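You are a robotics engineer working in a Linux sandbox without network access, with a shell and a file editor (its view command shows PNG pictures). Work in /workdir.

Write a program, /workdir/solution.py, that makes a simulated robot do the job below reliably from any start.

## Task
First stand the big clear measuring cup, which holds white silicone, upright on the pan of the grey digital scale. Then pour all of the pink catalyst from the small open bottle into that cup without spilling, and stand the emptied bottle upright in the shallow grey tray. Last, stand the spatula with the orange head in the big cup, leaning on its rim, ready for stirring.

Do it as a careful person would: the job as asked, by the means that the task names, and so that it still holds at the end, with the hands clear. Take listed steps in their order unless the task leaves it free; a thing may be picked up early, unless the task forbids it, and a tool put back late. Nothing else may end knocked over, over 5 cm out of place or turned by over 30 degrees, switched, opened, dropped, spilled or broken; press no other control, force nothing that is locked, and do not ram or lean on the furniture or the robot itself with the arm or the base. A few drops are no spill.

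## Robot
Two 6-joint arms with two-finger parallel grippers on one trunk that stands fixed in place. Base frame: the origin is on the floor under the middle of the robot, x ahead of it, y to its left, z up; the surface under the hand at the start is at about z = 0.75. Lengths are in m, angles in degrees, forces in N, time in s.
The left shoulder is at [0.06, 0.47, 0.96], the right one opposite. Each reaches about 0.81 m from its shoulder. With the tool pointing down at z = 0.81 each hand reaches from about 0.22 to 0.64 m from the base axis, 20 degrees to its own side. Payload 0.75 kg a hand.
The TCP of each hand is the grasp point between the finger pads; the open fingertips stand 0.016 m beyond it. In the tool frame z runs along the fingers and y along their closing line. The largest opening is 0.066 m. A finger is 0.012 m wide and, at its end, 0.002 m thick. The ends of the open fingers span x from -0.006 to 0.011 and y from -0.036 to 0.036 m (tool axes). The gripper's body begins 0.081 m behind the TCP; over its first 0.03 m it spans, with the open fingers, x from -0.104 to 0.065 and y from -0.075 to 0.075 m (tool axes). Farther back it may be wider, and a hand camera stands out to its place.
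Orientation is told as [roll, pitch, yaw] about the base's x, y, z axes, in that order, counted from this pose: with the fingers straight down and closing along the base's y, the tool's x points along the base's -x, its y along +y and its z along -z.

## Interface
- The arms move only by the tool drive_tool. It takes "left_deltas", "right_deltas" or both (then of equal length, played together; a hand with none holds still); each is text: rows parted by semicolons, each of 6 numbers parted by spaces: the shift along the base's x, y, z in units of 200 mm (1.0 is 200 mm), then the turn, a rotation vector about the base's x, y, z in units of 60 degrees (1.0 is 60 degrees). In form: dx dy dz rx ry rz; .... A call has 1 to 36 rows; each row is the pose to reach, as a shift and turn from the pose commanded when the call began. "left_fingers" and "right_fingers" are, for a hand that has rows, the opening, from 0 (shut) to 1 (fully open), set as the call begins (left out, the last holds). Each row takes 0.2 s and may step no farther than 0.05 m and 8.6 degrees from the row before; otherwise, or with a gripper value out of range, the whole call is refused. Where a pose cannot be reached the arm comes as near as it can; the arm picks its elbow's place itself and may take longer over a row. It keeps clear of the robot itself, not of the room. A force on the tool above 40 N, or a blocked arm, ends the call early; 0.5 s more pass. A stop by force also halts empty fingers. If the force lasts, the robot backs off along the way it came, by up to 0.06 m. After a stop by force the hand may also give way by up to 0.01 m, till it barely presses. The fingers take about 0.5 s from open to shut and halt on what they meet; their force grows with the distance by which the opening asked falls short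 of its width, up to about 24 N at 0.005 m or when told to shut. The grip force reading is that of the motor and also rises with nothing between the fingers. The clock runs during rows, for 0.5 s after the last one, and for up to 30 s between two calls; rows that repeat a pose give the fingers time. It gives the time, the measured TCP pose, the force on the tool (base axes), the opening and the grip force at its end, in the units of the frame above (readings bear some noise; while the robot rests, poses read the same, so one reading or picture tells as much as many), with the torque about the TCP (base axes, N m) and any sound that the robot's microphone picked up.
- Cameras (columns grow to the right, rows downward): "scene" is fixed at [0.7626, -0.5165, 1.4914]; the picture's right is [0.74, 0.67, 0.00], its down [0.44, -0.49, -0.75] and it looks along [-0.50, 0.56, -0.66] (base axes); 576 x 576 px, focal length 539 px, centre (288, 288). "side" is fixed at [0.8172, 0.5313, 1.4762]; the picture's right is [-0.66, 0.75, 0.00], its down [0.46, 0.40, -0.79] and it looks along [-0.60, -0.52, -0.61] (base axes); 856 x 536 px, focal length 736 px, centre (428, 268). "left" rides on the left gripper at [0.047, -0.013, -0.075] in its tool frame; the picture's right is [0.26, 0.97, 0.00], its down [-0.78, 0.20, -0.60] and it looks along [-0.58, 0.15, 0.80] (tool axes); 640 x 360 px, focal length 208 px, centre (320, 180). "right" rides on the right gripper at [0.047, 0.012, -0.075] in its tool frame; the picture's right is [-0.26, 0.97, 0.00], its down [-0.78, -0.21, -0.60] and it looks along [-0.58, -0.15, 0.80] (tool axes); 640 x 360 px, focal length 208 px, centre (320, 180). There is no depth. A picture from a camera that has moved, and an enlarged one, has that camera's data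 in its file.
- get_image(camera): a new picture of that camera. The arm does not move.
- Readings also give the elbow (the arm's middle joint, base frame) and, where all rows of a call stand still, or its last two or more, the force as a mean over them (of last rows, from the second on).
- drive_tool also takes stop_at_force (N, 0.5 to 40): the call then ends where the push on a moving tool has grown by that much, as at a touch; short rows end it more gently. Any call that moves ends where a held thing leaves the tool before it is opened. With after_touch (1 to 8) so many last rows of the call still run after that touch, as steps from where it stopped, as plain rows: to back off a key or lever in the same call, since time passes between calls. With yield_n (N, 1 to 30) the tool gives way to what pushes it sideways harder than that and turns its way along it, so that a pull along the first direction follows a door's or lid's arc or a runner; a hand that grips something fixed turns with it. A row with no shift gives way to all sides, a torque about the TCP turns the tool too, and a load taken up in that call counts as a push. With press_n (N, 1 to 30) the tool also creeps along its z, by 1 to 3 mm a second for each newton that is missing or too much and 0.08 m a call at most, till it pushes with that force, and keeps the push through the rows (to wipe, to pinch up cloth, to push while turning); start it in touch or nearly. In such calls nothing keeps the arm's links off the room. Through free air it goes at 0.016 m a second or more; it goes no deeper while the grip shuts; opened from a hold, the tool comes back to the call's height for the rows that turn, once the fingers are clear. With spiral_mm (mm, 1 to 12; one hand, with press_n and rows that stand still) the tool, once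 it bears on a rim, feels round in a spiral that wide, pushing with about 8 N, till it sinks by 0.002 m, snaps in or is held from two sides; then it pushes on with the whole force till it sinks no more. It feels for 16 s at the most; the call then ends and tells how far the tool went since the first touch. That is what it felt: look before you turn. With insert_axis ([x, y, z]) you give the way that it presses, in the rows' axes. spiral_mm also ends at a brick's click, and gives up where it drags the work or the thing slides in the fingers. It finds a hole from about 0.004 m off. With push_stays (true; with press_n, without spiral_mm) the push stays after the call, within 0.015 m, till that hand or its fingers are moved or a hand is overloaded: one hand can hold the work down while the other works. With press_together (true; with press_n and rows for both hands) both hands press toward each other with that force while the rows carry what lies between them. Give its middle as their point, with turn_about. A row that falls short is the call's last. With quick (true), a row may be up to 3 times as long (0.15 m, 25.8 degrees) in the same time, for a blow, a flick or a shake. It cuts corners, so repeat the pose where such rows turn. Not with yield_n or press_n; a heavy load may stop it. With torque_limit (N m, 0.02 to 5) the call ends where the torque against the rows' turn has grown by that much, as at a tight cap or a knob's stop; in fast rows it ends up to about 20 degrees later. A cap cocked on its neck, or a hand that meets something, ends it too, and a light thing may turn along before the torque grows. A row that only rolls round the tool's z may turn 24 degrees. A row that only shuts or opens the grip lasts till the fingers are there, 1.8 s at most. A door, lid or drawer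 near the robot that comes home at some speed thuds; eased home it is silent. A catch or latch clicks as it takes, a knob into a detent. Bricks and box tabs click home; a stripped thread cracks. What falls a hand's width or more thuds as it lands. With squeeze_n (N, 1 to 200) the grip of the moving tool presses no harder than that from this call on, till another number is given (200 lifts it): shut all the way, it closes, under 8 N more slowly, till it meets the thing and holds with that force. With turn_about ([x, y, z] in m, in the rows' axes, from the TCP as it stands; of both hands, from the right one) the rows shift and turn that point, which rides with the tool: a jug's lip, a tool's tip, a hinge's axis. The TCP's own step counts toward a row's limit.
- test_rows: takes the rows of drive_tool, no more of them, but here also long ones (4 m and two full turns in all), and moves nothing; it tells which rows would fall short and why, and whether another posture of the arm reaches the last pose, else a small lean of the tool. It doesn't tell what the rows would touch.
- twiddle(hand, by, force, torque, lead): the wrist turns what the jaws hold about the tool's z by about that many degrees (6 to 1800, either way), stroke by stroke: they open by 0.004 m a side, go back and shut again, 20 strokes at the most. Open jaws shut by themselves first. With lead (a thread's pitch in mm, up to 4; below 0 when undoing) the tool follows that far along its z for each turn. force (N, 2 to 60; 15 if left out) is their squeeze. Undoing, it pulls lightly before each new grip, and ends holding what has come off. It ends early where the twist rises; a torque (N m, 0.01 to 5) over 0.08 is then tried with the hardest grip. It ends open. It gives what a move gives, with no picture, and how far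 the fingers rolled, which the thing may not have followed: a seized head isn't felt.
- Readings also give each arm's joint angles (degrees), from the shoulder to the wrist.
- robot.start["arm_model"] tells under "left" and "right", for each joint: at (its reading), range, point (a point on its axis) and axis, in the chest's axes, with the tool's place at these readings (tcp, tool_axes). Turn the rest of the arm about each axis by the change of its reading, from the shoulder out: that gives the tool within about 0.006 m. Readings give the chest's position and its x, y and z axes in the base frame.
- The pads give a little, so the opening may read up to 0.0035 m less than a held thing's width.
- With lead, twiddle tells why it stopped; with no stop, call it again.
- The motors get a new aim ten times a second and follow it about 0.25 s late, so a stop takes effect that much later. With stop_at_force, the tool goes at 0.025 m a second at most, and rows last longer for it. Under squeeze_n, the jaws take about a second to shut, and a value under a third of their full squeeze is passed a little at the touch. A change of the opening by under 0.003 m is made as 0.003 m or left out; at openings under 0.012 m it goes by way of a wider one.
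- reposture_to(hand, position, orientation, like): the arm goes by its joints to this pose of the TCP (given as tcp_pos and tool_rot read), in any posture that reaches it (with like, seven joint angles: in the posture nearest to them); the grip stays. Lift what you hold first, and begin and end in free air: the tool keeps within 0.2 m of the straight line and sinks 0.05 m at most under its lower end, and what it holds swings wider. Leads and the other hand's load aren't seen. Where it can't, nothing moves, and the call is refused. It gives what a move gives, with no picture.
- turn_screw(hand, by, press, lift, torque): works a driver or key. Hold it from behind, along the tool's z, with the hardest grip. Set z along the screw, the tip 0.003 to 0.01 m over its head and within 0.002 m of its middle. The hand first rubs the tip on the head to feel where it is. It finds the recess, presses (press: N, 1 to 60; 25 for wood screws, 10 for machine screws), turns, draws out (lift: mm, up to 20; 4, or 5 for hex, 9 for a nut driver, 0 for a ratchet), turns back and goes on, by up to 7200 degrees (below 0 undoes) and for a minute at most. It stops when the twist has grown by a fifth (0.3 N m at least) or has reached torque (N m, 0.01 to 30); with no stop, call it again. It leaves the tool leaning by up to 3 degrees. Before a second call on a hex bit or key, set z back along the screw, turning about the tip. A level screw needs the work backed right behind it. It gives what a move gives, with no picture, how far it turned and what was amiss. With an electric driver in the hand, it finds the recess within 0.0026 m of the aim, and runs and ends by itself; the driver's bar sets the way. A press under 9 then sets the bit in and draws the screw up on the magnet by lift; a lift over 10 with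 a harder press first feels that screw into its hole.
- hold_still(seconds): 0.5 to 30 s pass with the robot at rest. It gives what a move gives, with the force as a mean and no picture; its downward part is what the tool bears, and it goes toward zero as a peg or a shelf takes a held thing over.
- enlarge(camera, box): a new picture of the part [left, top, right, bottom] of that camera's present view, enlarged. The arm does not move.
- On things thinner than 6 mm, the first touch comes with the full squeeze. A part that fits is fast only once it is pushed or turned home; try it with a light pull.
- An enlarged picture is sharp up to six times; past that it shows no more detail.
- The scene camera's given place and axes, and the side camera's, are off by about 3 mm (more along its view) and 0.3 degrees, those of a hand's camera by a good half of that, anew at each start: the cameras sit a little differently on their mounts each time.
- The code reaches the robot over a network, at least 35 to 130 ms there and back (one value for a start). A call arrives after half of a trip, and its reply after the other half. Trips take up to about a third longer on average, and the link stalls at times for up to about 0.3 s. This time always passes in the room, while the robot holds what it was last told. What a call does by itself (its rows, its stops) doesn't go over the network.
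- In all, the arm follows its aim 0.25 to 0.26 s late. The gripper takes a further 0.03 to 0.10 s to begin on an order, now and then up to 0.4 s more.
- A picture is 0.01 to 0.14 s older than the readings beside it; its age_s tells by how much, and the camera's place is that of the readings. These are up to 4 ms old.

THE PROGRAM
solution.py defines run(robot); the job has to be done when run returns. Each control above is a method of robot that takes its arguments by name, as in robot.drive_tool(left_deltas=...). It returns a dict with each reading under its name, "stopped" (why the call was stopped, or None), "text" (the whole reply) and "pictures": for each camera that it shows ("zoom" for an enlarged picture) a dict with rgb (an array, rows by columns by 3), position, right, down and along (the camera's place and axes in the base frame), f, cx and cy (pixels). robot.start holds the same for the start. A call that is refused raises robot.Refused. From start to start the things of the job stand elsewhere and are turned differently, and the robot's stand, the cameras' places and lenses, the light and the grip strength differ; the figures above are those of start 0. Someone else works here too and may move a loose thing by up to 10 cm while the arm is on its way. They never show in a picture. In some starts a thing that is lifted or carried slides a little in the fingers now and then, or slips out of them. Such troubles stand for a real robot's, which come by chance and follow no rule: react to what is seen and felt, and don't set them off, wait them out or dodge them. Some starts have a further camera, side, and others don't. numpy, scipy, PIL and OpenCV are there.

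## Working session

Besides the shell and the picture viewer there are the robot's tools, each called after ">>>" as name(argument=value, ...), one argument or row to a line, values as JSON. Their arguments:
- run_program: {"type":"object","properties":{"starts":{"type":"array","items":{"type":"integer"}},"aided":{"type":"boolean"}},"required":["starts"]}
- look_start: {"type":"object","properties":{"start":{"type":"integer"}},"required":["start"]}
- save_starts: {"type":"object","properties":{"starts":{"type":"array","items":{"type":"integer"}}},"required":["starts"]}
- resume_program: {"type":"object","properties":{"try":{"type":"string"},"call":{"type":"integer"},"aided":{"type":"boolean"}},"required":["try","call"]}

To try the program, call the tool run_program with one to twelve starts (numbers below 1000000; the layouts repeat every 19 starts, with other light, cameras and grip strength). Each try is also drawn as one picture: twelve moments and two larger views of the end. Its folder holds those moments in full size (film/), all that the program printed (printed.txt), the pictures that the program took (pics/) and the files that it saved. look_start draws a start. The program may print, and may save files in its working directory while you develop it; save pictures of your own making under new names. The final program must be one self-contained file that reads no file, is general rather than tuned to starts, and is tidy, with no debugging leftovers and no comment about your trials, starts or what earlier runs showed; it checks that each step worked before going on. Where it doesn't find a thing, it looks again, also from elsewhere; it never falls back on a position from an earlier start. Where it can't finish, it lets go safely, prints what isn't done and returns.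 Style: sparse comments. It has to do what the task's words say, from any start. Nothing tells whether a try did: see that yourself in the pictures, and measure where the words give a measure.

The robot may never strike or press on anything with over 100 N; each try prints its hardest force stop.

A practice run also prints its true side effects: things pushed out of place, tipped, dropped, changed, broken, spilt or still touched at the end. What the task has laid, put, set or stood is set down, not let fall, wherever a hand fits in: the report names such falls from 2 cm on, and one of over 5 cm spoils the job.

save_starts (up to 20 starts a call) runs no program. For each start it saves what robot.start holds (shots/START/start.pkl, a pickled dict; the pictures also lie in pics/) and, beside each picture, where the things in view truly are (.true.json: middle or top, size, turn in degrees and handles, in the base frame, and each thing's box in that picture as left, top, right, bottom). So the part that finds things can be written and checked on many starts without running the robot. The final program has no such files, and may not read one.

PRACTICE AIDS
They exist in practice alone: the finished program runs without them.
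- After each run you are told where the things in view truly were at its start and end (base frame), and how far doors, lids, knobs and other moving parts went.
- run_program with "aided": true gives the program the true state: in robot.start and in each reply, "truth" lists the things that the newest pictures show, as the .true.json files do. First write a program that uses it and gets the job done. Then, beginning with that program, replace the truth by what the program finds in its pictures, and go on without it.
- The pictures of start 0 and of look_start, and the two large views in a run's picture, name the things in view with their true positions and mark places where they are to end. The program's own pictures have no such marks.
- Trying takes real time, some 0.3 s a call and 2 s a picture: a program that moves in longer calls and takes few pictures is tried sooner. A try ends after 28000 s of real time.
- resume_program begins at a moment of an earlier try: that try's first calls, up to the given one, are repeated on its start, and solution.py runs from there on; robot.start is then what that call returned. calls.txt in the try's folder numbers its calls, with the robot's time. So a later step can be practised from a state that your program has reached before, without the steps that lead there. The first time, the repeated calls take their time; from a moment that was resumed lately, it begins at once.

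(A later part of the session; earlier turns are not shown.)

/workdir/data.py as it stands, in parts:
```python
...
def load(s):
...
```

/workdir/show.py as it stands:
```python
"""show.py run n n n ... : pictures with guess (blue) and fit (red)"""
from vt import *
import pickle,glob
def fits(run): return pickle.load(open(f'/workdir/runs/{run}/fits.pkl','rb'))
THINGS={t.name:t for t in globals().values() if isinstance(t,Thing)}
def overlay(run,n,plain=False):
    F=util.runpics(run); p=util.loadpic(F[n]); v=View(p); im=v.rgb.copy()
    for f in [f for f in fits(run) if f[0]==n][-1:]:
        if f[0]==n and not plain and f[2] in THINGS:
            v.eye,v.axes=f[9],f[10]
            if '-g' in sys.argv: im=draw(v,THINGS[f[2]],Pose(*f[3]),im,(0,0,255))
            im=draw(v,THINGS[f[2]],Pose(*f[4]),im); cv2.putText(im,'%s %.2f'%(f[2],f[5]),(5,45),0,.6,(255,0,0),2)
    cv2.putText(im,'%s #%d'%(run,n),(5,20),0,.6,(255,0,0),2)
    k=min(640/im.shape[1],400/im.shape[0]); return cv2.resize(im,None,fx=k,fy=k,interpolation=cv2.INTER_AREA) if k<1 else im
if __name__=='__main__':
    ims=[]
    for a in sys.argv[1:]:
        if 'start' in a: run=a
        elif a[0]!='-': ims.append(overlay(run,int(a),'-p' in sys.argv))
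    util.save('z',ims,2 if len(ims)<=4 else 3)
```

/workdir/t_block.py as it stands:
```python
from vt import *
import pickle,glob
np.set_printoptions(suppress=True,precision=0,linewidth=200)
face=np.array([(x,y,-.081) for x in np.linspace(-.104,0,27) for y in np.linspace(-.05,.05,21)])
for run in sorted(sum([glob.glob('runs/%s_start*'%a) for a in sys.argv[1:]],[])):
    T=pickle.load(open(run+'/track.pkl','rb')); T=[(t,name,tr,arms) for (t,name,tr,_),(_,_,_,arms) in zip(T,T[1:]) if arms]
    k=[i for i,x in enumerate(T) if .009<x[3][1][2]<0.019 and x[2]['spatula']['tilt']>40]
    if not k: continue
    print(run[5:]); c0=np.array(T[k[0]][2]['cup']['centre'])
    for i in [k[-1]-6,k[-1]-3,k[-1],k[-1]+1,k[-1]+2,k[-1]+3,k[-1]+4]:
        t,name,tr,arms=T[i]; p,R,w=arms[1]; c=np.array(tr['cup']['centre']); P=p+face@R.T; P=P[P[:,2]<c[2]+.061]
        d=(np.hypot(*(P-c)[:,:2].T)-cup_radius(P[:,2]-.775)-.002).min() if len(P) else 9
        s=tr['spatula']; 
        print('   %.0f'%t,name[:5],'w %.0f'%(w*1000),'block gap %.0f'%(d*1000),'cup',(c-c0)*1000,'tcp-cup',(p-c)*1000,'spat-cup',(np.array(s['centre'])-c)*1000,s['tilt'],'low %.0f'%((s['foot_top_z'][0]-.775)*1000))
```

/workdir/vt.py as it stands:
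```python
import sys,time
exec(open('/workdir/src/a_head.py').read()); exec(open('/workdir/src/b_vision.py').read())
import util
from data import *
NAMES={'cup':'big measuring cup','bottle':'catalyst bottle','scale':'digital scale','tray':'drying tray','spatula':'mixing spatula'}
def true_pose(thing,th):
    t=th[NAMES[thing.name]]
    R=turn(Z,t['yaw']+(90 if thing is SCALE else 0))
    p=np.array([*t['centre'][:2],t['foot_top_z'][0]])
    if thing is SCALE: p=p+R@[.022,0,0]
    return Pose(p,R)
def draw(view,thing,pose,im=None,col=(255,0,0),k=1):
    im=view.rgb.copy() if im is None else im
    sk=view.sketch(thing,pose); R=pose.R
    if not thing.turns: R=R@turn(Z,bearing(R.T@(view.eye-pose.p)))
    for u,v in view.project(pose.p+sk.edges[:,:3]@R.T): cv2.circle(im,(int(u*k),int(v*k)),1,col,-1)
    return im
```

```bash
cd /workdir && python t_block.py 018 | cut -c1-130; n=$(grep "share" runs/018_start15/trace.txt | tail -2 | awk '{print $3}' | tr '\n' ' '); python show.py 018_start15 $n -p
```

```text
018_start13
   282 drive w 13 block gap 20 cup [0. 0. 0.] tcp-cup [ -3.  37. 108.] spat-cup [-1. 26. 55.] 72 low 9
   285 drive w 13 block gap 18 cup [0. 0. 0.] tcp-cup [ -3.  37. 103.] spat-cup [ 0. 26. 49.] 72 low 3
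   288 drive w 13 block gap 17 cup [0. 0. 0.] tcp-cup [ -2.  37. 103.] spat-cup [ 0. 26. 49.] 72 low 3
   290 drive w 23 block gap 17 cup [0. 0. 0.] tcp-cup [ -2.  37. 102.] spat-cup [14. 29. 50.] 75 low 4
   291 drive w 40 block gap 26 cup [7. 5. 0.] tcp-cup [-10.  32. 101.] spat-cup [ 24. -25.  55.] 107 low 9
   294 drive w 40 block gap 9000 cup [7. 5. 0.] tcp-cup [-28.  34. 153.] spat-cup [ 12. -25.  38.] 120 low 2
   297 drive w 40 block gap 9000 cup [7. 5. 0.] tcp-cup [ -75. -105.  230.] spat-cup [ 12. -25.  38.] 120 low 2
018_start14
   265 drive w 14 block gap 9000 cup [0. 0. 0.] tcp-cup [ 40.   2. 166.] spat-cup [ 27.  12. 104.] 75 low 58
   269 drive w 14 block gap 22 cup [0. 0. 0.] tcp-cup [ 37.   8. 111.] spat-cup [23. 15. 50.] 72 low 5
   272 drive w 14 block gap 21 cup [0. 0. 0.] tcp-cup [ 38.   8. 110.] spat-cup [23. 16. 48.] 72 low 3
   273 drive w 24 block gap 21 cup [0. 0. 0.] tcp-cup [ 36.   9. 109.] spat-cup [14. 24. 37.] 58 low 4
   275 drive w 40 block gap 21 cup [0. 0. 0.] tcp-cup [ 36.  10. 109.] spat-cup [14. 24. 37.] 58 low 4
   277 drive w 40 block gap 9000 cup [0. 0. 0.] tcp-cup [ 46.  -7. 162.] spat-cup [14. 24. 37.] 58 low 4
   280 drive w 40 block gap 9000 cup [0. 0. 0.] tcp-cup [ -66. -101.  228.] spat-cup [14. 24. 37.] 58 low 4
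018_start15
   285 drive w 13 block gap 31 cup [0. 0. 0.] tcp-cup [ -8.  29. 113.] spat-cup [-1. 23. 56.] 74 low 10
   288 drive w 13 block gap 29 cup [0. 0. 0.] tcp-cup [ -8.  29. 106.] spat-cup [-1. 22. 49.] 74 low 3
   291 drive w 13 block gap 29 cup [0. 0. 0.] tcp-cup [ -8.  29. 106.] spat-cup [-1. 22. 49.] 74 low 3
   293 drive w 24 block gap 47 cup [ 6. 17. -1.] tcp-cup [-14.  12. 107.] spat-cup [15. 28. 45.] 66 low 4
   294 drive w 39 block gap 47 cup [ 6. 17. -1.] tcp-cup [-14.  12. 107.] spat-cup [23. 15. 39.] 58 low 4
   297 drive w 39 block gap 9000 cup [ 6. 17. -1.] tcp-cup [-31.  14. 160.] spat-cup [23. 15. 39.] 58 low 4
   300 drive w 39 block gap 9000 cup [ 6. 17. -1.] tcp-cup [ -81. -121.  233.] spat-cup [23. 15. 39.] 58 low 4
018_start16
   304 drive w 13 block gap 39 cup [0. 0. 0.] tcp-cup [-23.  26. 106.] spat-cup [-6. 17. 55.] 76 low 9
   307 drive w 13 block gap 37 cup [0. 0. 0.] tcp-cup [-22.  26. 101.] spat-cup [-5. 17. 51.] 77 low 4
   310 drive w 13 block gap 36 cup [0. 0. 0.] tcp-cup [-22.  26. 101.] spat-cup [-5. 17. 51.] 77 low 4
   312 drive w 23 block gap 50 cup [12.  9. -1.] tcp-cup [-34.  17. 102.] spat-cup [27. -2. 47.] 62 low 9
   314 drive w 39 block gap 51 cup [15.  8. -1.] tcp-cup [-37.  18. 102.] spat-cup [ 21. -16.  39.] 58 low 4
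   316 drive w 39 block gap 9000 cup [15.  8. -1.] tcp-cup [-53.  18. 151.] spat-cup [ 21. -16.  39.] 58 low 4
   319 drive w 39 block gap 9000 cup [15.  8. -1.] tcp-cup [ -90. -107.  228.] spat-cup [ 21. -16.  39.] 58 low 4
018_start17
   274 drive w 13 block gap 33 cup [0. 0. 0.] tcp-cup [-11.  30. 126.] spat-cup [-2. 24. 68.] 73 low 21
   277 drive w 13 block gap 29 cup [0. 0. 0.] tcp-cup [-10.  30. 112.] spat-cup [-2. 25. 54.] 73 low 7
   280 drive w 13 block gap 28 cup [0. 0. 0.] tcp-cup [-10.  31. 111.] spat-cup [-2. 25. 54.] 73 low 7
   281 drive w 23 block gap 31 cup [1. 3. 0.] tcp-cup [-11.  28. 110.] spat-cup [17. 20. 38.] 58 low 4
   283 drive w 39 block gap 31 cup [1. 3. 0.] tcp-cup [-12.  27. 110.] spat-cup [17. 20. 38.] 58 low 4
   285 drive w 39 block gap 9000 cup [1. 3. 0.] tcp-cup [-27.  28. 167.] spat-cup [17. 20. 38.] 58 low 4
   288 drive w 39 block gap 9000 cup [1. 3. 0.] tcp-cup [ -65. -112.  233.] spat-cup [17. 20. 38.] 58 low 4
018_start18
   338 drive w 13 block gap 38 cup [0. 0. 0.] tcp-cup [ 39. -11. 123.] spat-cup [26. -3. 68.] 76 low 21
   341 drive w 13 block gap 37 cup [0. 0. 0.] tcp-cup [ 38. -11. 118.] spat-cup [26. -2. 63.] 76 low 16
   344 drive w 13 block gap 35 cup [0. 0. 0.] tcp-cup [ 38. -10. 109.] spat-cup [25. -2. 55.] 75 low 7
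   346 drive w 23 block gap 45 cup [8. 7. 0.] tcp-cup [ 30. -17. 109.] spat-cup [26.  3. 39.] 58 low 4
   347 drive w 39 block gap 45 cup [8. 7. 0.] tcp-cup [ 30. -17. 108.] spat-cup [26.  3. 39.] 58 low 4
   350 drive w 39 block gap 9000 cup [8. 7. 0.] tcp-cup [ 40. -34. 160.] spat-cup [26.  3. 39.] 58 low 4
   353 drive w 39 block gap 9000 cup [8. 7. 0.] tcp-cup [ -75. -112.  228.] spat-cup [26.  3. 39.] 58 low 4
```

View /workdir/my/z.png

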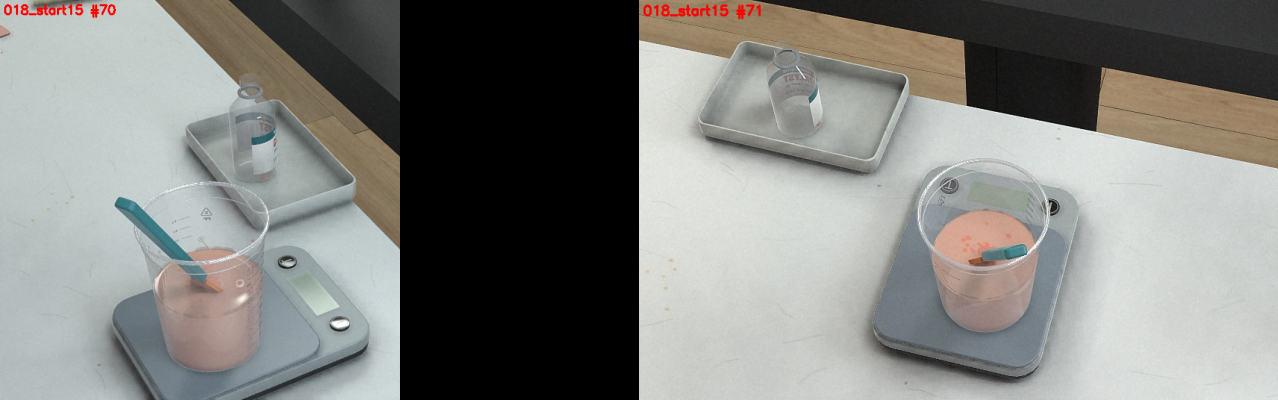

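```bash
cd /workdir && grep -B4 -A1 "fingers right 0.35" runs/018_start15/trace.txt | sed 's/  */ /g' | cut -c1-200; grep " 29[0-4]\.[0-9] s" runs/018_start15/calls.txt; cat > solution.py <<'E'
import numpy as np
def run(robot):
    def show(tag, r):
        t={x['name']:x for x in robot.get_image(camera='scene')['truth']}
        c,s=t['big measuring cup'],t['mixing spatula']
        print(tag,'t',r['t'],'w',r['right_gripper_width'],'tcp',r['right_tcp_pos'],'F',r['right_contact_force'],'cup',c['centre'],c['tilt'],'spat',s['centre'],s['tilt'],s['yaw'],s['foot_top_z'][0])
    show('start',robot.start)
    for o in (0.25,0.3,0.35,0.45,0.6):
        r=robot.drive_tool(right_deltas='0 0 0 0 0 0',right_fingers=o); show(o,r)
E
```

```text
 290.7 go r [ 0.433 0.075 0.941 15. 168. ] err [ 1.8 -0.3 1.4] off [-3. 7. 13. -3. -1.] F [-2.9, -2.4, 3.3] w 0.0134 q [ 56 36 0 90 0 -23 167] #210
 290.7 touch right 3.3
 292.7 TRUE cup [0.449, 0.063, 0.836] yaw -127.0 tilt 0
 292.7 TRUE spatula [0.464, 0.091, 0.881] yaw -125.0 tilt 66
 292.7 fingers right 0.35 0.0235
 294.3 TRUE spatula [0.472, 0.078, 0.875] yaw -149.0 tilt 58
210 290.7 s drive_tool
211 292.7 s drive_tool
212 294.3 s drive_tool
```

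>>> resume_program(
  try="018_start15",
  call=210,
  aided=true,
)

```text
start 15: the program ran to its end; ended at 297 s after 11 calls; force stops 0; side effects: none; picture: runs/019_start15/film.png
truly, at the start (base frame, m): big measuring cup middle [0.432, 0.336, 0.811], turned -102.0 degrees; scale pan top [0.442, 0.05, 0.775], turned -88.0 degrees; catalyst bottle middle [0.471, -0.156, 0.804], turned -107.0 degrees; drying tray middle [0.286, -0.163, 0.761], turned -91.0 degrees; mixing spatula middle [0.481, -0.298, 0.754], turned 8.0 degrees; scale power key middle [0.351, 0.097, 0.772], slid to -0.0 (shut 0.0, open 0.002); scale tare key middle [0.351, 0.003, 0.772], slid to -0.0 (shut 0.0, open 0.002); digital scale middle [0.42, 0.05, 0.762], turned -90.0 degrees
truly, at the end (base frame, m): big measuring cup middle [0.446, 0.062, 0.836], turned -132.0 degrees; scale pan top [0.442, 0.05, 0.775], turned -88.0 degrees; catalyst bottle middle [0.302, -0.163, 0.808], turned -94.0 degrees; drying tray middle [0.287, -0.161, 0.761], turned -91.0 degrees; mixing spatula middle [0.436, 0.086, 0.874], turned -68.0 degrees; digital scale middle [0.42, 0.05, 0.762], turned -90.0 degrees; scale power key middle [0.351, 0.097, 0.772], slid to -0.0 (shut 0.0, open 0.002); scale tare key middle [0.351, 0.003, 0.772], slid to -0.0 (shut 0.0, open 0.002); catalyst bottle cap middle [0.63, -0.19, 0.757], turned -90.0 degrees; silicone can cap middle [0.66, -0.286, 0.92], turned -82.0 degrees; notebook middle [0.365, 0.735, 0.756], turned 7.0 degrees
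truly, parts that move: scale power key slides from 0 (shut) to 2 (open) mm: -0 at the start, -0 to -0 on the way, -0 at the end; scale tare key slides from 0 (shut) to 2 (open) mm: -0 at the start, -0 to -0 on the way, -0 at the end; top pedestal drawer slides from 0 (shut) to 455 (open) mm: 0 at the start, 0 to 0 on the way, 0 at the end
start t 290.7 w 0.0134 tcp [0.429, 0.0809, 0.9474] F [-1.9, -3.3, 4.2] cup [0.444, 0.045, 0.836] 0 spat [0.442, 0.068, 0.886] 75 -85.0 0.778
0.25 t 292.5 w 0.0163 tcp [0.429, 0.0808, 0.9473] F [1.6, 1.4, -0.2] cup [0.445, 0.059, 0.836] 0 spat [0.445, 0.091, 0.884] 64 -89.0 0.783
0.3 t 293.9 w 0.0194 tcp [0.429, 0.0809, 0.9475] F [-0.8, 0.0, 2.3] cup [0.446, 0.062, 0.836] 0 spat [0.436, 0.086, 0.874] 58 -68.0 0.779
0.35 t 294.8 w 0.0235 tcp [0.429, 0.0809, 0.9475] F [1.3, 2.1, -0.9] cup [0.446, 0.062, 0.836] 0 spat [0.436, 0.086, 0.874] 58 -68.0 0.779
0.45 t 295.7 w 0.0294 tcp [0.429, 0.0807, 0.9469] F [-3.1, -3.9, -1.9] cup [0.446, 0.062, 0.836] 0 spat [0.436, 0.086, 0.874] 58 -68.0 0.779
0.6 t 297.0 w 0.0394 tcp [0.429, 0.0808, 0.9469] F [-0.1, 2.4, -1.5] cup [0.446, 0.062, 0.836] 0 spat [0.436, 0.086, 0.874] 58 -68.0 0.779
```

```bash
cd /workdir && cat > solution.py <<'E'
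import numpy as np
def run(robot):
    def show(tag, r):
        t={x['name']:x for x in robot.get_image(camera='scene')['truth']}
        c,s=t['big measuring cup'],t['mixing spatula']
        print(tag,'w',r['right_gripper_width'],'tcp',r['right_tcp_pos'],'F',r['right_contact_force'],'cup',c['centre'],c['tilt'],'spat',s['centre'],s['tilt'],s['yaw'],s['foot_top_z'][0])
    left=np.array([-.829,.559,0]); lean=np.array([0.1,0.995,0])
    for k in range(3):
        rows='; '.join(' '.join('%.5f'%v for v in np.r_[(-0.0055*lean+[0,0,0.001])/0.2*f,left*4/60*f]) for f in (.25,.5,.75,1,1))
        r=robot.drive_tool(right_deltas=rows,turn_about=[0.008,-0.034,-0.162]); show('lean',r)
    for o in (0.35,0.6):
        r=robot.drive_tool(right_deltas='0 0 0 0 0 0;0 0 0 0 0 0;0 0 0 0 0 0',right_fingers=o); show(o,r)
E
python - <<'E'
import pickle,numpy as np
d=pickle.load(open('/workdir/shots/0/start.pkl','rb'))
m=d['arm_model']['right']
for k,v in m.items(): print(k,v)
E
```

```text
at [60.49, 19.69, 0.0, 52.01, 0.02, 109.05, 60.35]
range [[-175.0, 175.0], [-104.0, 70.0], [0.0, 0.0], [2.0, 178.0], [-175.0, 175.0], [-105.0, 126.0], [-175.0, 175.0]]
point [[0.06, -0.47, -0.0481], [0.06, -0.47, 0.0], [0.06, -0.47, 0.0], [0.1374, -0.3332, 0.2624], [0.2309, -0.168, 0.3252], [0.2777, -0.0853, 0.3566], [0.277, -0.0865, 0.2519]]
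axis [[0.0, 0.0, 1.0], [-0.8703, 0.4925, 0.0], [0.0, 0.0, 0.0], [-0.8703, 0.4925, 0.0], [0.4676, 0.8263, 0.314], [-0.8704, 0.4924, 0.0003], [-0.0067, -0.0112, -0.9999]]
slides [False, False, False, False, False, False, False]
tcp [0.2764, -0.0876, 0.1569]
tool_axes [[-1.0, -0.0018, 0.0059], [-0.0019, 0.9999, -0.0112], [-0.0059, -0.0112, -0.9999]]
```

>>> resume_program(
  try="018_start15",
  call=210,
  aided=true,
)

```text
start 15: the program ran to its end; ended at 299 s after 10 calls; force stops 0; side effects: none; picture: runs/020_start15/film.png
truly, at the start (base frame, m): big measuring cup middle [0.432, 0.336, 0.811], turned -102.0 degrees; scale pan top [0.442, 0.05, 0.775], turned -88.0 degrees; catalyst bottle middle [0.471, -0.156, 0.804], turned -107.0 degrees; drying tray middle [0.286, -0.163, 0.761], turned -91.0 degrees; mixing spatula middle [0.481, -0.298, 0.754], turned 8.0 degrees; scale power key middle [0.351, 0.097, 0.772], slid to -0.0 (shut 0.0, open 0.002); scale tare key middle [0.351, 0.003, 0.772], slid to -0.0 (shut 0.0, open 0.002); digital scale middle [0.42, 0.05, 0.762], turned -90.0 degrees
truly, at the end (base frame, m): big measuring cup middle [0.452, 0.042, 0.836], turned -124.0 degrees; scale pan top [0.442, 0.05, 0.775], turned -88.0 degrees; catalyst bottle middle [0.302, -0.163, 0.808], turned -94.0 degrees; drying tray middle [0.287, -0.161, 0.761], turned -91.0 degrees; mixing spatula middle [0.454, 0.068, 0.874], turned -95.0 degrees; digital scale middle [0.42, 0.05, 0.762], turned -90.0 degrees; scale power key middle [0.351, 0.097, 0.772], slid to -0.0 (shut 0.0, open 0.002); scale tare key middle [0.351, 0.003, 0.772], slid to -0.0 (shut 0.0, open 0.002); catalyst bottle cap middle [0.63, -0.19,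 0.757], turned -90.0 degrees; silicone can cap middle [0.66, -0.286, 0.92], turned -82.0 degrees; notebook middle [0.365, 0.735, 0.756], turned 7.0 degrees
truly, parts that move: scale power key slides from 0 (shut) to 2 (open) mm: -0 at the start, -0 to -0 on the way, -0 at the end; scale tare key slides from 0 (shut) to 2 (open) mm: -0 at the start, -0 to -0 on the way, -0 at the end
lean w 0.0134 tcp [0.4332, 0.0836, 0.9448] F [-9.0, -15.4, 3.5] cup [0.444, 0.045, 0.836] 0 spat [0.444, 0.068, 0.884] 70 -92.0 0.778
lean w 0.0134 tcp [0.4376, 0.0875, 0.9423] F [-11.2, -14.6, 2.7] cup [0.444, 0.045, 0.836] 0 spat [0.446, 0.068, 0.882] 66 -95.0 0.779
lean w 0.0134 tcp [0.4452, 0.0911, 0.9422] F [-10.8, -16.5, 0.6] cup [0.452, 0.037, 0.837] 1 spat [0.455, 0.067, 0.884] 63 -90.0 0.784
0.35 w 0.0235 tcp [0.4449, 0.092, 0.941] F [-8.2, -11.0, 2.6] cup [0.452, 0.039, 0.836] 0 spat [0.452, 0.05, 0.887] 70 -70.0 0.781
0.6 w 0.0394 tcp [0.4449, 0.0922, 0.9409] F [-9.1, -12.5, 3.4] cup [0.452, 0.042, 0.836] 0 spat [0.454, 0.068, 0.874] 58 -95.0 0.779
```

```bash
cd /workdir && sed -i 's/range(3)/range(2)/; s/-0.0055\*lean/-0.003*lean/' solution.py
```

```text
(no output)
```

>>> resume_program(
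  try="018_start15",
  call=210,
  aided=true,
)

```text
start 15: the program ran to its end; ended at 297 s after 8 calls; force stops 0; side effects: none; picture: runs/021_start15/film.png
truly, at the start (base frame, m): big measuring cup middle [0.432, 0.336, 0.811], turned -102.0 degrees; scale pan top [0.442, 0.05, 0.775], turned -88.0 degrees; catalyst bottle middle [0.471, -0.156, 0.804], turned -107.0 degrees; drying tray middle [0.286, -0.163, 0.761], turned -91.0 degrees; mixing spatula middle [0.481, -0.298, 0.754], turned 8.0 degrees; scale power key middle [0.351, 0.097, 0.772], slid to -0.0 (shut 0.0, open 0.002); scale tare key middle [0.351, 0.003, 0.772], slid to -0.0 (shut 0.0, open 0.002); digital scale middle [0.42, 0.05, 0.762], turned -90.0 degrees
truly, at the end (base frame, m): big measuring cup middle [0.444, 0.046, 0.836], turned -129.0 degrees; scale pan top [0.442, 0.05, 0.775], turned -88.0 degrees; catalyst bottle middle [0.302, -0.163, 0.808], turned -94.0 degrees; drying tray middle [0.287, -0.161, 0.761], turned -91.0 degrees; mixing spatula middle [0.439, 0.079, 0.888], turned -86.0 degrees; digital scale middle [0.42, 0.05, 0.762], turned -90.0 degrees; scale power key middle [0.351, 0.097, 0.772], slid to -0.0 (shut 0.0, open 0.002); scale tare key middle [0.351, 0.003, 0.772], slid to -0.0 (shut 0.0, open 0.002); catalyst bottle cap middle [0.63, -0.19, 0.757], turned -90.0 degrees; silicone can cap middle [0.66, -0.286, 0.92], turned -82.0 degrees; notebook middle [0.365, 0.735, 0.756], turned 7.0 degrees
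truly, parts that move: scale power key slides from 0 (shut) to 2 (open) mm: -0 at the start, -0 to -0 on the way, -0 at the end; scale tare key slides from 0 (shut) to 2 (open) mm: -0 at the start, -0 to -0 on the way, -0 at the end
lean w 0.0134 tcp [0.433, 0.0861, 0.9449] F [-10.7, -14.9, 3.4] cup [0.444, 0.045, 0.836] 0 spat [0.444, 0.07, 0.884] 70 -92.0 0.778
lean w 0.0134 tcp [0.4391, 0.0925, 0.9424] F [-11.5, -14.9, 2.6] cup [0.444, 0.045, 0.836] 0 spat [0.447, 0.073, 0.882] 66 -96.0 0.779
0.35 w 0.0235 tcp [0.4406, 0.0919, 0.9415] F [-8.6, -14.4, 1.6] cup [0.444, 0.045, 0.836] 0 spat [0.441, 0.039, 0.889] 78 -36.0 0.781
0.6 w 0.0394 tcp [0.4398, 0.0924, 0.9411] F [-6.1, -7.8, 2.9] cup [0.444, 0.046, 0.836] 0 spat [0.44, 0.077, 0.888] 72 -85.0 0.782
```

```bash
cd /workdir && cat > solution.py <<'E'
import numpy as np
def run(robot):
    def show(tag):
        r=robot.get_image(camera='scene'); t={x['name']:x for x in r['truth']}
        c,s=t['big measuring cup'],t['mixing spatula']
        print(tag,r['t'],'cup',c['centre'],c['tilt'],'spat',s['centre'],s['tilt'],s['yaw'],s['foot_top_z'])
    left=np.array([-.829,.559,0]); lean=np.array([0.1,0.995,0])
    for k in range(2):
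        rows='; '.join(' '.join('%.5f'%v for v in np.r_[(-0.003*lean+[0,0,0.001])/0.2*f,left*4/60*f]) for f in (.25,.5,.75,1,1))
        robot.drive_tool(right_deltas=rows,turn_about=[0.008,-0.034,-0.162]); show('lean')
    robot.drive_tool(right_deltas='0 0 0 0 0 0',right_fingers=0.6)
    for k in range(9): show('open')
    for k in range(3):
        robot.hold_still(seconds=1); show('wait')
    robot.enlarge(camera='scene',box=[200,150,400,350])
E
```

```text
(no output)
```

>>> resume_program(
  try="018_start15",
  call=210,
  aided=true,
)

```text
start 15: the program crashed; ended at 292 s after 2 calls; force stops 0; side effects: spatula is still touched; picture: runs/022_start15/film.png
truly, at the start (base frame, m): big measuring cup middle [0.432, 0.336, 0.811], turned -102.0 degrees; scale pan top [0.442, 0.05, 0.775], turned -88.0 degrees; catalyst bottle middle [0.471, -0.156, 0.804], turned -107.0 degrees; drying tray middle [0.286, -0.163, 0.761], turned -91.0 degrees; mixing spatula middle [0.481, -0.298, 0.754], turned 8.0 degrees; scale power key middle [0.351, 0.097, 0.772], slid to -0.0 (shut 0.0, open 0.002); scale tare key middle [0.351, 0.003, 0.772], slid to -0.0 (shut 0.0, open 0.002); digital scale middle [0.42, 0.05, 0.762], turned -90.0 degrees
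truly, at the end (base frame, m): big measuring cup middle [0.444, 0.045, 0.836], turned -129.0 degrees; scale pan top [0.442, 0.05, 0.775], turned -88.0 degrees; catalyst bottle middle [0.302, -0.163, 0.808], turned -94.0 degrees; drying tray middle [0.287, -0.161, 0.761], turned -91.0 degrees; mixing spatula middle [0.444, 0.07, 0.884], turned -92.0 degrees; digital scale middle [0.42, 0.05, 0.762], turned -90.0 degrees; scale power key middle [0.351, 0.097, 0.772], slid to -0.0 (shut 0.0, open 0.002); scale tare key middle [0.351, 0.003, 0.772], slid to -0.0 (shut 0.0, open 0.002); catalyst bottle cap middle [0.63, -0.19, 0.757], turned -90.0 degrees; silicone can cap middle [0.66, -0.286, 0.92], turned -82.0 degrees; notebook middle [0.365, 0.735, 0.756], turned 7.0 degrees
truly, parts that move: scale power key slides from 0 (shut) to 2 (open) mm: -0 at the start, -0 to -0 on the way, -0 at the end; scale tare key slides from 0 (shut) to 2 (open) mm: -0 at the start, -0 to -0 on the way, -0 at the end
Traceback (most recent call last):
  File "solution.py", line 10, in run
    robot.drive_tool(right_deltas=rows,turn_about=[0.008,-0.034,-0.162]); show('lean')
                                                                          ~~~~^^^^^^^^
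  File "solution.py", line 6, in show
    print(tag,r['t'],'cup',c['centre'],c['tilt'],'spat',s['centre'],s['tilt'],s['yaw'],s['foot_top_z'])
              ~^^^^^
KeyError: 't'
```

```bash
cd /workdir && ls && wc -l src/*.py && cat build.sh && cat src/d_job.py
```

```text
build.sh
cstat.py
data.py
lastlog.sh
my
pics
runs
shots
show.py
show_truth.py
slips.py
solution.py
src
src_013
src_016
start0
t_block.py
t_bottle.py
t_cal.py
t_cal2.py
t_close.py
t_cup.py
t_empty.py
t_global.py
t_hand.py
t_single.py
t_touch.py
t_tray.py
t_unwrap.py
t_zfit.py
t_zoom.py
tr.sh
util.py
vt.py
   57 src/a_head.py
  367 src/b_vision.py
  263 src/c_arm.py
  379 src/d_job.py
   27 src/e1.py
   27 src/e2.py
   27 src/e3.py
   29 src/e4.py
   16 src/e5.py
   85 src/m0.py
   74 src/z_debug.py
 1351 total
cd /workdir
cat src/a_head.py src/b_vision.py src/c_arm.py src/d_job.py > solution.py
[ "$1" = final ] || cat src/z_debug.py >> solution.py
[ "$1" = noside ] && echo "_NO_SIDE = True" >> solution.py
python -c "import ast;ast.parse(open('solution.py').read())"; wc -l solution.py
# ---------------------------------------------------------------- the job

CUP_GRIP, CUP_WALL = 0.087, 0.0435
BOTTLE_GRIP, BOTTLE_DEPTH, BOTTLE_PITCH, POUR_PITCH = 0.052, 0.008, 36, 5
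SPATULA_GRIP = 0.165
HALF_OPEN = 0.6
MISHAPS_BORNE = 10


class Load:
    """A thing in the fingers: where it came from, and its pose in the tool's axes."""

    def __init__(self, arm, thing, pose, widths, opening):
        self.arm, self.thing, self.widths, self.opening = arm, thing, widths, opening
        self.source, (self.pitch, self.roll) = pose.p, arm.wanted[3:]
        frame, place = arm.frame(arm.wanted), flat(arm.wanted) + arm.p[2] * Z
        self.first = self.grip = Pose(frame.T @ (pose.p - place), frame.T @ pose.R)

    def seize(self):
        self.arm.fingers(0)
        self.check()
        self.first = self.grip

    def gripped(self):
        return self.widths[0] < self.arm.width < self.widths[1]

    def check(self, limit=np.inf):
        """Follows a slide between the pads; one beyond the limit calls for a new grip."""
        if not self.gripped():
            raise Mishap(f"the {self.thing.name} is not in the grip")
        self.grip = self.arm.held(self.thing, self.grip)
        if slide(self.first, self.grip) > limit:
            raise Mishap(f"the {self.thing.name} has slid in the fingers")

    def point(self, own):
        return self.grip.p + self.grip.R @ own

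    def standing(self, place):
        """The stance in which the thing stands at this place as it stood before."""
        turned = Rotation.from_matrix(self.grip.R @ self.first.R.T).as_rotvec(degrees=True)[1]
        pitch = self.pitch + np.clip(-turned * np.cos(np.radians(self.roll)), -8, 20)
        return self.arm.bringing(self.grip.p, place, pitch, self.roll)


class Job:
    def __init__(self, robot):
        self.robot = robot
        self.left, self.right = Arm(robot, "left"), Arm(robot, "right")
        self.room = RoomCameras(robot)
        self.scale = self.cup = self.tray = self.load = None
        self.cup_look = CUP
        self.to_do = [self.stand_cup_on_scale, self.pour_catalyst_into_cup,
                      self.stand_bottle_in_tray, self.stand_spatula_in_cup]

    # ------------------------------------------------------------ finding

    def floor(self, thing, x, y):
        if self.scale is None or thing is SCALE:
            return TABLE + 0 * x
        return TABLE + PAN_HEIGHT * (np.maximum(abs(x - self.scale.p[0]), abs(y - self.scale.p[1])) < PAN_HALF)

    def locate(self, thing, arm):
        pose = self.room.find(thing, self.floor)
        if pose is None:
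            arm.park()
            pose = (self.room.find(thing, self.floor) or self.room.comb(thing, self.floor)
                    or arm.look_around(thing, self.floor))
        if pose is None:
            raise Mishap(f"the {thing.name} is not to be found")
        return pose

    def visit(self, arm, thing, stance_for):
        """Goes to look at the thing with the hand's camera."""
        pose = self.locate(thing, arm)
        arm.travel(stance_for(pose))
        pose = arm.sight(thing, pose, learn=True)
        if pose is None:
            raise Mishap(f"the {thing.name} is not where it was")
        return pose

    @staticmethod
    def home_in(arm, thing, pose, stance_for):
        for _ in range(3):
            arm.settle(stance_for(pose), within=0.005)
            guess, pose = pose, arm.sight(thing, pose)
            if pose is None:
                raise Mishap(f"the {thing.name} is not where it was")
            if apart(pose.p, guess.p) < 0.008:
                break
        return pose

    def follow_up(self, thing, pose):
        """The same pose, or the thing's new one if it has been moved."""
        now = None if self.room.still_see(thing, pose) else self.room.find(thing, self.floor)
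        return now if now and apart(now.p, pose.p) > 0.015 else pose

    def cup_has_moved(self):
        before, self.cup = self.cup, self.follow_up(self.cup_look, self.cup)
        if apart(self.cup.p, self.scale.p) > 0.035:
            self.to_do.insert(0, self.stand_cup_on_scale)
            raise Mishap("the cup is off the pan")
        return self.cup is not before

    def tray_has_moved(self):
        before, self.tray = self.tray, self.follow_up(TRAY, self.tray)
        return self.tray is not before

    # ------------------------------------------------------------ holding

    def pick_up(self, arm, thing, pose, widths, opening):
        """Shuts the fingers if the thing is still between them, and lifts it a little to try the grip."""
        now = arm.sight(thing, pose)
        if now is None or apart(now.p, pose.p) > 0.012:
            raise Mishap(f"the {thing.name} is not between the fingers")
        self.load = Load(arm, thing, pose, widths, opening)
        self.load.seize()
        arm.rise(arm.p[2] + 0.028, 0.4)
        self.load.check(0.012)

    def set_down(self, place):
        if abs(self.load.arm.touch_down(self.load.standing(place))) > 0.015:
            raise Mishap(f"the {self.load.thing.name} does not rest where it should")
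        self.release()

    def release(self):
        self.load.arm.fingers(self.load.opening)
        self.load = None

    def put_back(self):
        load, arm = self.load, self.load.arm
        home = load.standing(load.source)
        if arm.width > load.widths[0] and np.linalg.norm(arm.p - home[:3]) > 0.008:
            if apart(arm.p, home) > 0.04:
                if load.thing is SPATULA and arm.wanted[3] < 45:
                    arm.rise(1.12, 0.5)
                elif load.thing is BARE_BOTTLE:
                    arm.go(np.r_[arm.wanted[:4], home[4]] + 0.04 * UP)
                arm.withdraw()
                arm.go(arm.overhead(home), 0.6)
            if arm.p[2] > home[2] + 0.06:
                arm.settle(home + 0.05 * UP, 0.6)
                load.grip = arm.held(load.thing, load.grip)
            arm.touch_down(load.standing(load.source))
        self.release()

    def clear_hands(self):
        for _ in range(3):
            try:
                if self.load:
                    self.put_back()
                self.left.park()
                self.right.park()
                return
            except Mishap:
                continue

    # ------------------------------------------------------------ the cup

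    def stand_cup_on_scale(self):
        arm, thing = self.left, self.cup_look

        def pinch(foot, side, above):
            """One finger inside the cup and one outside; side 0 is the near wall."""
            place = foot - turn(Z, side) @ arm.outward(foot) * CUP_WALL + (CUP_GRIP + above) * Z
            roll = wrap(90 - side + arm.heading(place) - arm.heading(foot))
            return stance(place, 90 - 4 * np.cos(np.radians(side)), roll)

        def side_for(cup):
            return 0 if apart(cup.p, arm.shoulder) > 0.25 and cup.p[0] > 0.27 else 180

        def pan():
            return flat(self.scale.p) + (TABLE + PAN_HEIGHT) * Z

        arm.fingers(HALF_OPEN)
        self.cup = None
        self.scale = self.scale or self.visit(arm, SCALE, lambda scale: pinch(scale.p, 30, 0.125))
        cup = self.visit(arm, thing, lambda cup: pinch(cup.p, side_for(cup), 0.09))
        side = 0 if arm.wanted[4] > 0 else 180
        cup = self.home_in(arm, thing, cup, lambda cup: pinch(cup.p, side, 0.07))
        arm.settle(pinch(cup.p, side, 0), 0.5)
        self.pick_up(arm, thing, cup, (0.001, 0.012), HALF_OPEN)
        arm.rise(self.load.standing(pan())[2] + 0.04, 0.4)
        self.load.check(0.02)
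        self.scale = self.follow_up(SCALE, self.scale)
        arm.settle(self.load.standing(pan() + 0.04 * Z), 0.5)
        self.load.check()
        self.set_down(pan())
        arm.settle(arm.wanted + 0.085 * UP, 0.5, 0.015)
        cup = arm.sight(thing, Pose(pan(), np.eye(3)))
        arm.park()
        self.scale = self.follow_up(SCALE, self.scale)
        if apart((cup or self.locate(thing, arm)).p, pan()) > 0.025:
            raise Mishap("the cup does not stand well on the pan")

    # ------------------------------------------------------------ the bottle

    def face_cup(self):
        """Looks at the cup from where the right hand will work over it."""
        arm = self.right
        self.cup = self.cup or self.visit(
            arm, self.cup_look, lambda cup: stance(cup.p - 0.05 * arm.outward(cup.p) + 0.22 * Z, POUR_PITCH, -160))

    def face_tray(self):
        arm = self.right
        self.tray = self.tray or self.visit(
            arm, TRAY, lambda tray: stance(tray.p - 0.04 * arm.outward(tray.p) + 0.2 * Z, 25, -160))

    def take_bottle(self, thing):
        arm = self.right

        def behind(bottle, distance):
            radius = max(apart(bottle.p, arm.shoulder) + BOTTLE_DEPTH - distance, 0.29)
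            place = arm.at(radius, arm.heading(bottle.p), bottle.p[2] + BOTTLE_GRIP + 0.3 * distance)
            return stance(place, BOTTLE_PITCH, 0)

        arm.fingers(1)
        bottle = self.visit(arm, thing, lambda bottle: behind(bottle, 0.11))
        bottle = self.home_in(arm, thing, bottle, lambda bottle: behind(bottle, 0.06))
        arm.settle(behind(bottle, 0), 0.4)
        self.pick_up(arm, BARE_BOTTLE, bottle, (0.01, 0.05), 1)
        clear = arm.wanted[:3] - 0.02 * arm.outward(arm.p) - 0.015 * arm.leftward(arm.p)
        arm.settle(stance(flat(clear) + 1.0 * Z, BOTTLE_PITCH, 0), 0.5, 0.015)
        self.load.check(0.02)

    def pour_catalyst_into_cup(self):
        arm = self.right

        def tipped(roll, above):
            """Rolled on its side, the hand is pitched more steeply to keep its rail off the cup's rim."""
            spout, pitch = self.load.point((BOTTLE_HEIGHT + 0.016) * Z), np.interp(-roll, [110, 170], [16, POUR_PITCH])
            s = arm.bringing(spout, self.cup.p - 0.01 * arm.outward(self.cup.p), pitch, roll)
            s[2] = self.cup.p[2] + CUP_HEIGHT + above
            return s

        if self.cup_look is MIXTURE:
            return
        arm.fingers(1)
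        self.face_tray()
        self.face_cup()
        self.take_bottle(BOTTLE)
        self.cup_has_moved()
        for _ in range(3):
            arm.settle(tipped(0, 0.11), 0.5, 0.01)
            self.load.check(0.02)
            arm.go(tipped(-25, 0.095), 0.5)
            arm.settle(tipped(-50, 0.075), 0.5)
            if not self.cup_has_moved():
                break
            arm.rise(arm.wanted[2] + 0.05, 0.5)
        self.load.check()
        for roll in range(-65, -171, -15):
            arm.correct(0.7)
            arm.go(tipped(roll, 0.075), 0.35)
        self.let_drain()
        self.cup_look = MIXTURE
        arm.settle(tipped(-170, 0.11), 0.5, 0.015)
        for roll in (-130, -90, -50, 0):
            arm.correct(0.7)
            arm.go(tipped(roll, 0.11))

    def let_drain(self):
        """Waits until no catalyst shows in the shoulder of the upturned bottle."""
        shoulder = np.array([[self.load.point(p) for p in np.r_[ring(0.004, 0.084), ring(0.008, 0.078)]]])
        for _ in range(4):
            self.robot.hold_still(seconds=5)
            if self.right.own_view().share_of(PINK, shoulder)[0] < 0.4:
                break

    def spot_in_tray(self):
        """Near the tray's middle, but within the arm's reach and out of the hand's way to the cup."""
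        shifts = np.array(patch(np.linspace(-0.04, 0.04, 17), np.linspace(-0.012, 0.012, 5), 0))
        spots = flat(self.tray.p) + shifts @ self.tray.R.T + (TABLE + TRAY_FLOOR) * Z
        costs = [np.linalg.norm(shift) + 6 * max(0.295 - spot[0], 0) + 3 * max(0.19 - apart(spot, self.scale.p), 0)
                 for shift, spot in zip(shifts, spots)]
        return spots[np.argmin(costs)]

    def stand_bottle_in_tray(self):
        arm = self.right
        if self.load is None:
            self.take_bottle(BARE_BOTTLE)
        self.load.check()
        arm.go(self.load.standing(self.spot_in_tray() + 0.19 * Z), 0.6)
        self.tray_has_moved()
        for _ in range(3):
            self.load.check()
            arm.settle(self.load.standing(self.spot_in_tray() + 0.055 * Z), 0.6)
            if not self.tray_has_moved():
                break
        self.load.check()
        spot = self.spot_in_tray()
        self.set_down(spot)
        start, back = arm.wanted, np.r_[-arm.outward(arm.p), 0, 0]
        arm.go(start + 0.06 * UP + 0.035 * back, 0.4)
        arm.settle(start + 0.07 * UP + 0.1 * back, 0.6, 0.015)
        bottle = arm.sight(BARE_BOTTLE, Pose(spot, np.eye(3)))
        arm.park()
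        self.tray_has_moved()
        room = np.array([TRAY_LENGTH, TRAY_WIDTH]) / 2 - BOTTLE_RADIUS
        bottle = bottle or self.locate(BARE_BOTTLE, arm)
        if np.any(abs((bottle.p - self.tray.p) @ self.tray.R)[:2] > room):
            raise Mishap("the bottle does not stand in the tray")

    # ------------------------------------------------------------ the spatula

    def take_spatula(self):
        arm = self.right

        def over(spatula, above):
            place = flat(spatula.p + spatula.R[:, 0] * (SPATULA_LENGTH / 2 - SPATULA_GRIP))
            roll = wrap(arm.heading(place) - bearing(spatula.R[:, 0]))
            return stance(place + (spatula.p[2] + FINGERTIP + above) * Z, 90, roll)

        arm.fingers(HALF_OPEN)
        spatula = self.visit(arm, SPATULA, lambda spatula: over(spatula, 0.13))
        spatula = self.home_in(arm, SPATULA, spatula, lambda spatula: over(spatula, 0.055))
        arm.settle(over(spatula, 0.04))
        arm.touch_down(over(spatula, 0), margin=0.012, relief=0.003)
        self.pick_up(arm, SPATULA, spatula, (0.005, 0.019), HALF_OPEN)

    def stand_spatula_in_cup(self):
        arm = self.right

        def tip_at(height, pitch, across=0.0):
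            """The head hangs down; the handle leans away from the hand and toward one finger."""
            lean = unit(1.25 * arm.outward(self.cup.p) + side * arm.leftward(self.cup.p))
            tip = self.load.point([SPATULA_LENGTH / 2, 0, 0.004])
            return arm.bringing(tip, self.cup.p + height * Z - across * lean, pitch, side * 168)

        self.face_cup()
        self.take_spatula()
        side = 1 if arm.wanted[4] > 0 else -1
        arm.withdraw()
        arm.go(stance(arm.at(0.42, arm.heading(arm.p), 1.06), 90, side * 168))
        self.cup_has_moved()
        arm.go(stance(arm.at(0.45, arm.heading(self.cup.p), 1.13), 15, side * 168), 0.7)
        for _ in range(3):
            self.load.check()
            arm.settle(tip_at(CUP_HEIGHT + 0.035, 5), 0.5)
            if not self.cup_has_moved():
                break
        self.load.check()
        arm.settle(tip_at(CUP_HEIGHT + 0.025, 5), 0.5)
        arm.settle(tip_at(0.07, 12, 0.005), 0.4)
        if arm.touch_down(tip_at(0.003, 15, 0.012), depth=0.008) > 0.04:
            raise Mishap("the spatula has not reached the bottom of the cup")
        arm.fingers(0.35)
        self.release()
        arm.go(arm.wanted + np.r_[arm.R @ [0.08, 0, -0.03], 0, 0], 0.4)
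        arm.settle(stance(self.cup.p - 0.13 * arm.outward(self.cup.p) + 0.3 * Z, *arm.wanted[3:]), 0.6, 0.02)
        arm.park()
        if not self.spatula_leans_in_cup():
            raise Mishap("the spatula does not stand in the cup")

    def spatula_leans_in_cup(self):
        """Looks for the handle along every line that rises from the cup's bottom over its rim."""
        rims = self.cup.p + ring(CUP_RIM - 0.005, CUP_HEIGHT, np.arange(0, 360, 4))
        tips = self.cup.p + np.vstack([ring(radius, 0.003, np.arange(0, 360, 20)) for radius in (0.015, 0.03)])
        ways = rims[:, None] - tips
        ways /= np.linalg.norm(ways, axis=2, keepdims=True)
        lines = (tips[:, None] + ways[:, :, None] * np.linspace(0.13, 0.21, 12)[:, None]).reshape(-1, 12, 3)
        views = (self.room.close_up(name, self.cup.p + 0.12 * Z, 0.14) for name in self.room.views)
        return any(view.share_of(TEAL, lines).max() > 0.6 for view in views)


def run(robot):
    job, mishaps = Job(robot), []
    job.clear_hands()
    while job.to_do and len(mishaps) < MISHAPS_BORNE:
        step = job.to_do[0]
        try:
            step()
            job.to_do.remove(step)
        except Mishap as mishap:
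            mishaps.append(mishap)
            job.clear_hands()
            if job.load:
                break
    if job.to_do:
        print("Not done:", ", ".join(step.__name__.replace("_", " ") for step in job.to_do), f"({mishaps[-1]})")
```

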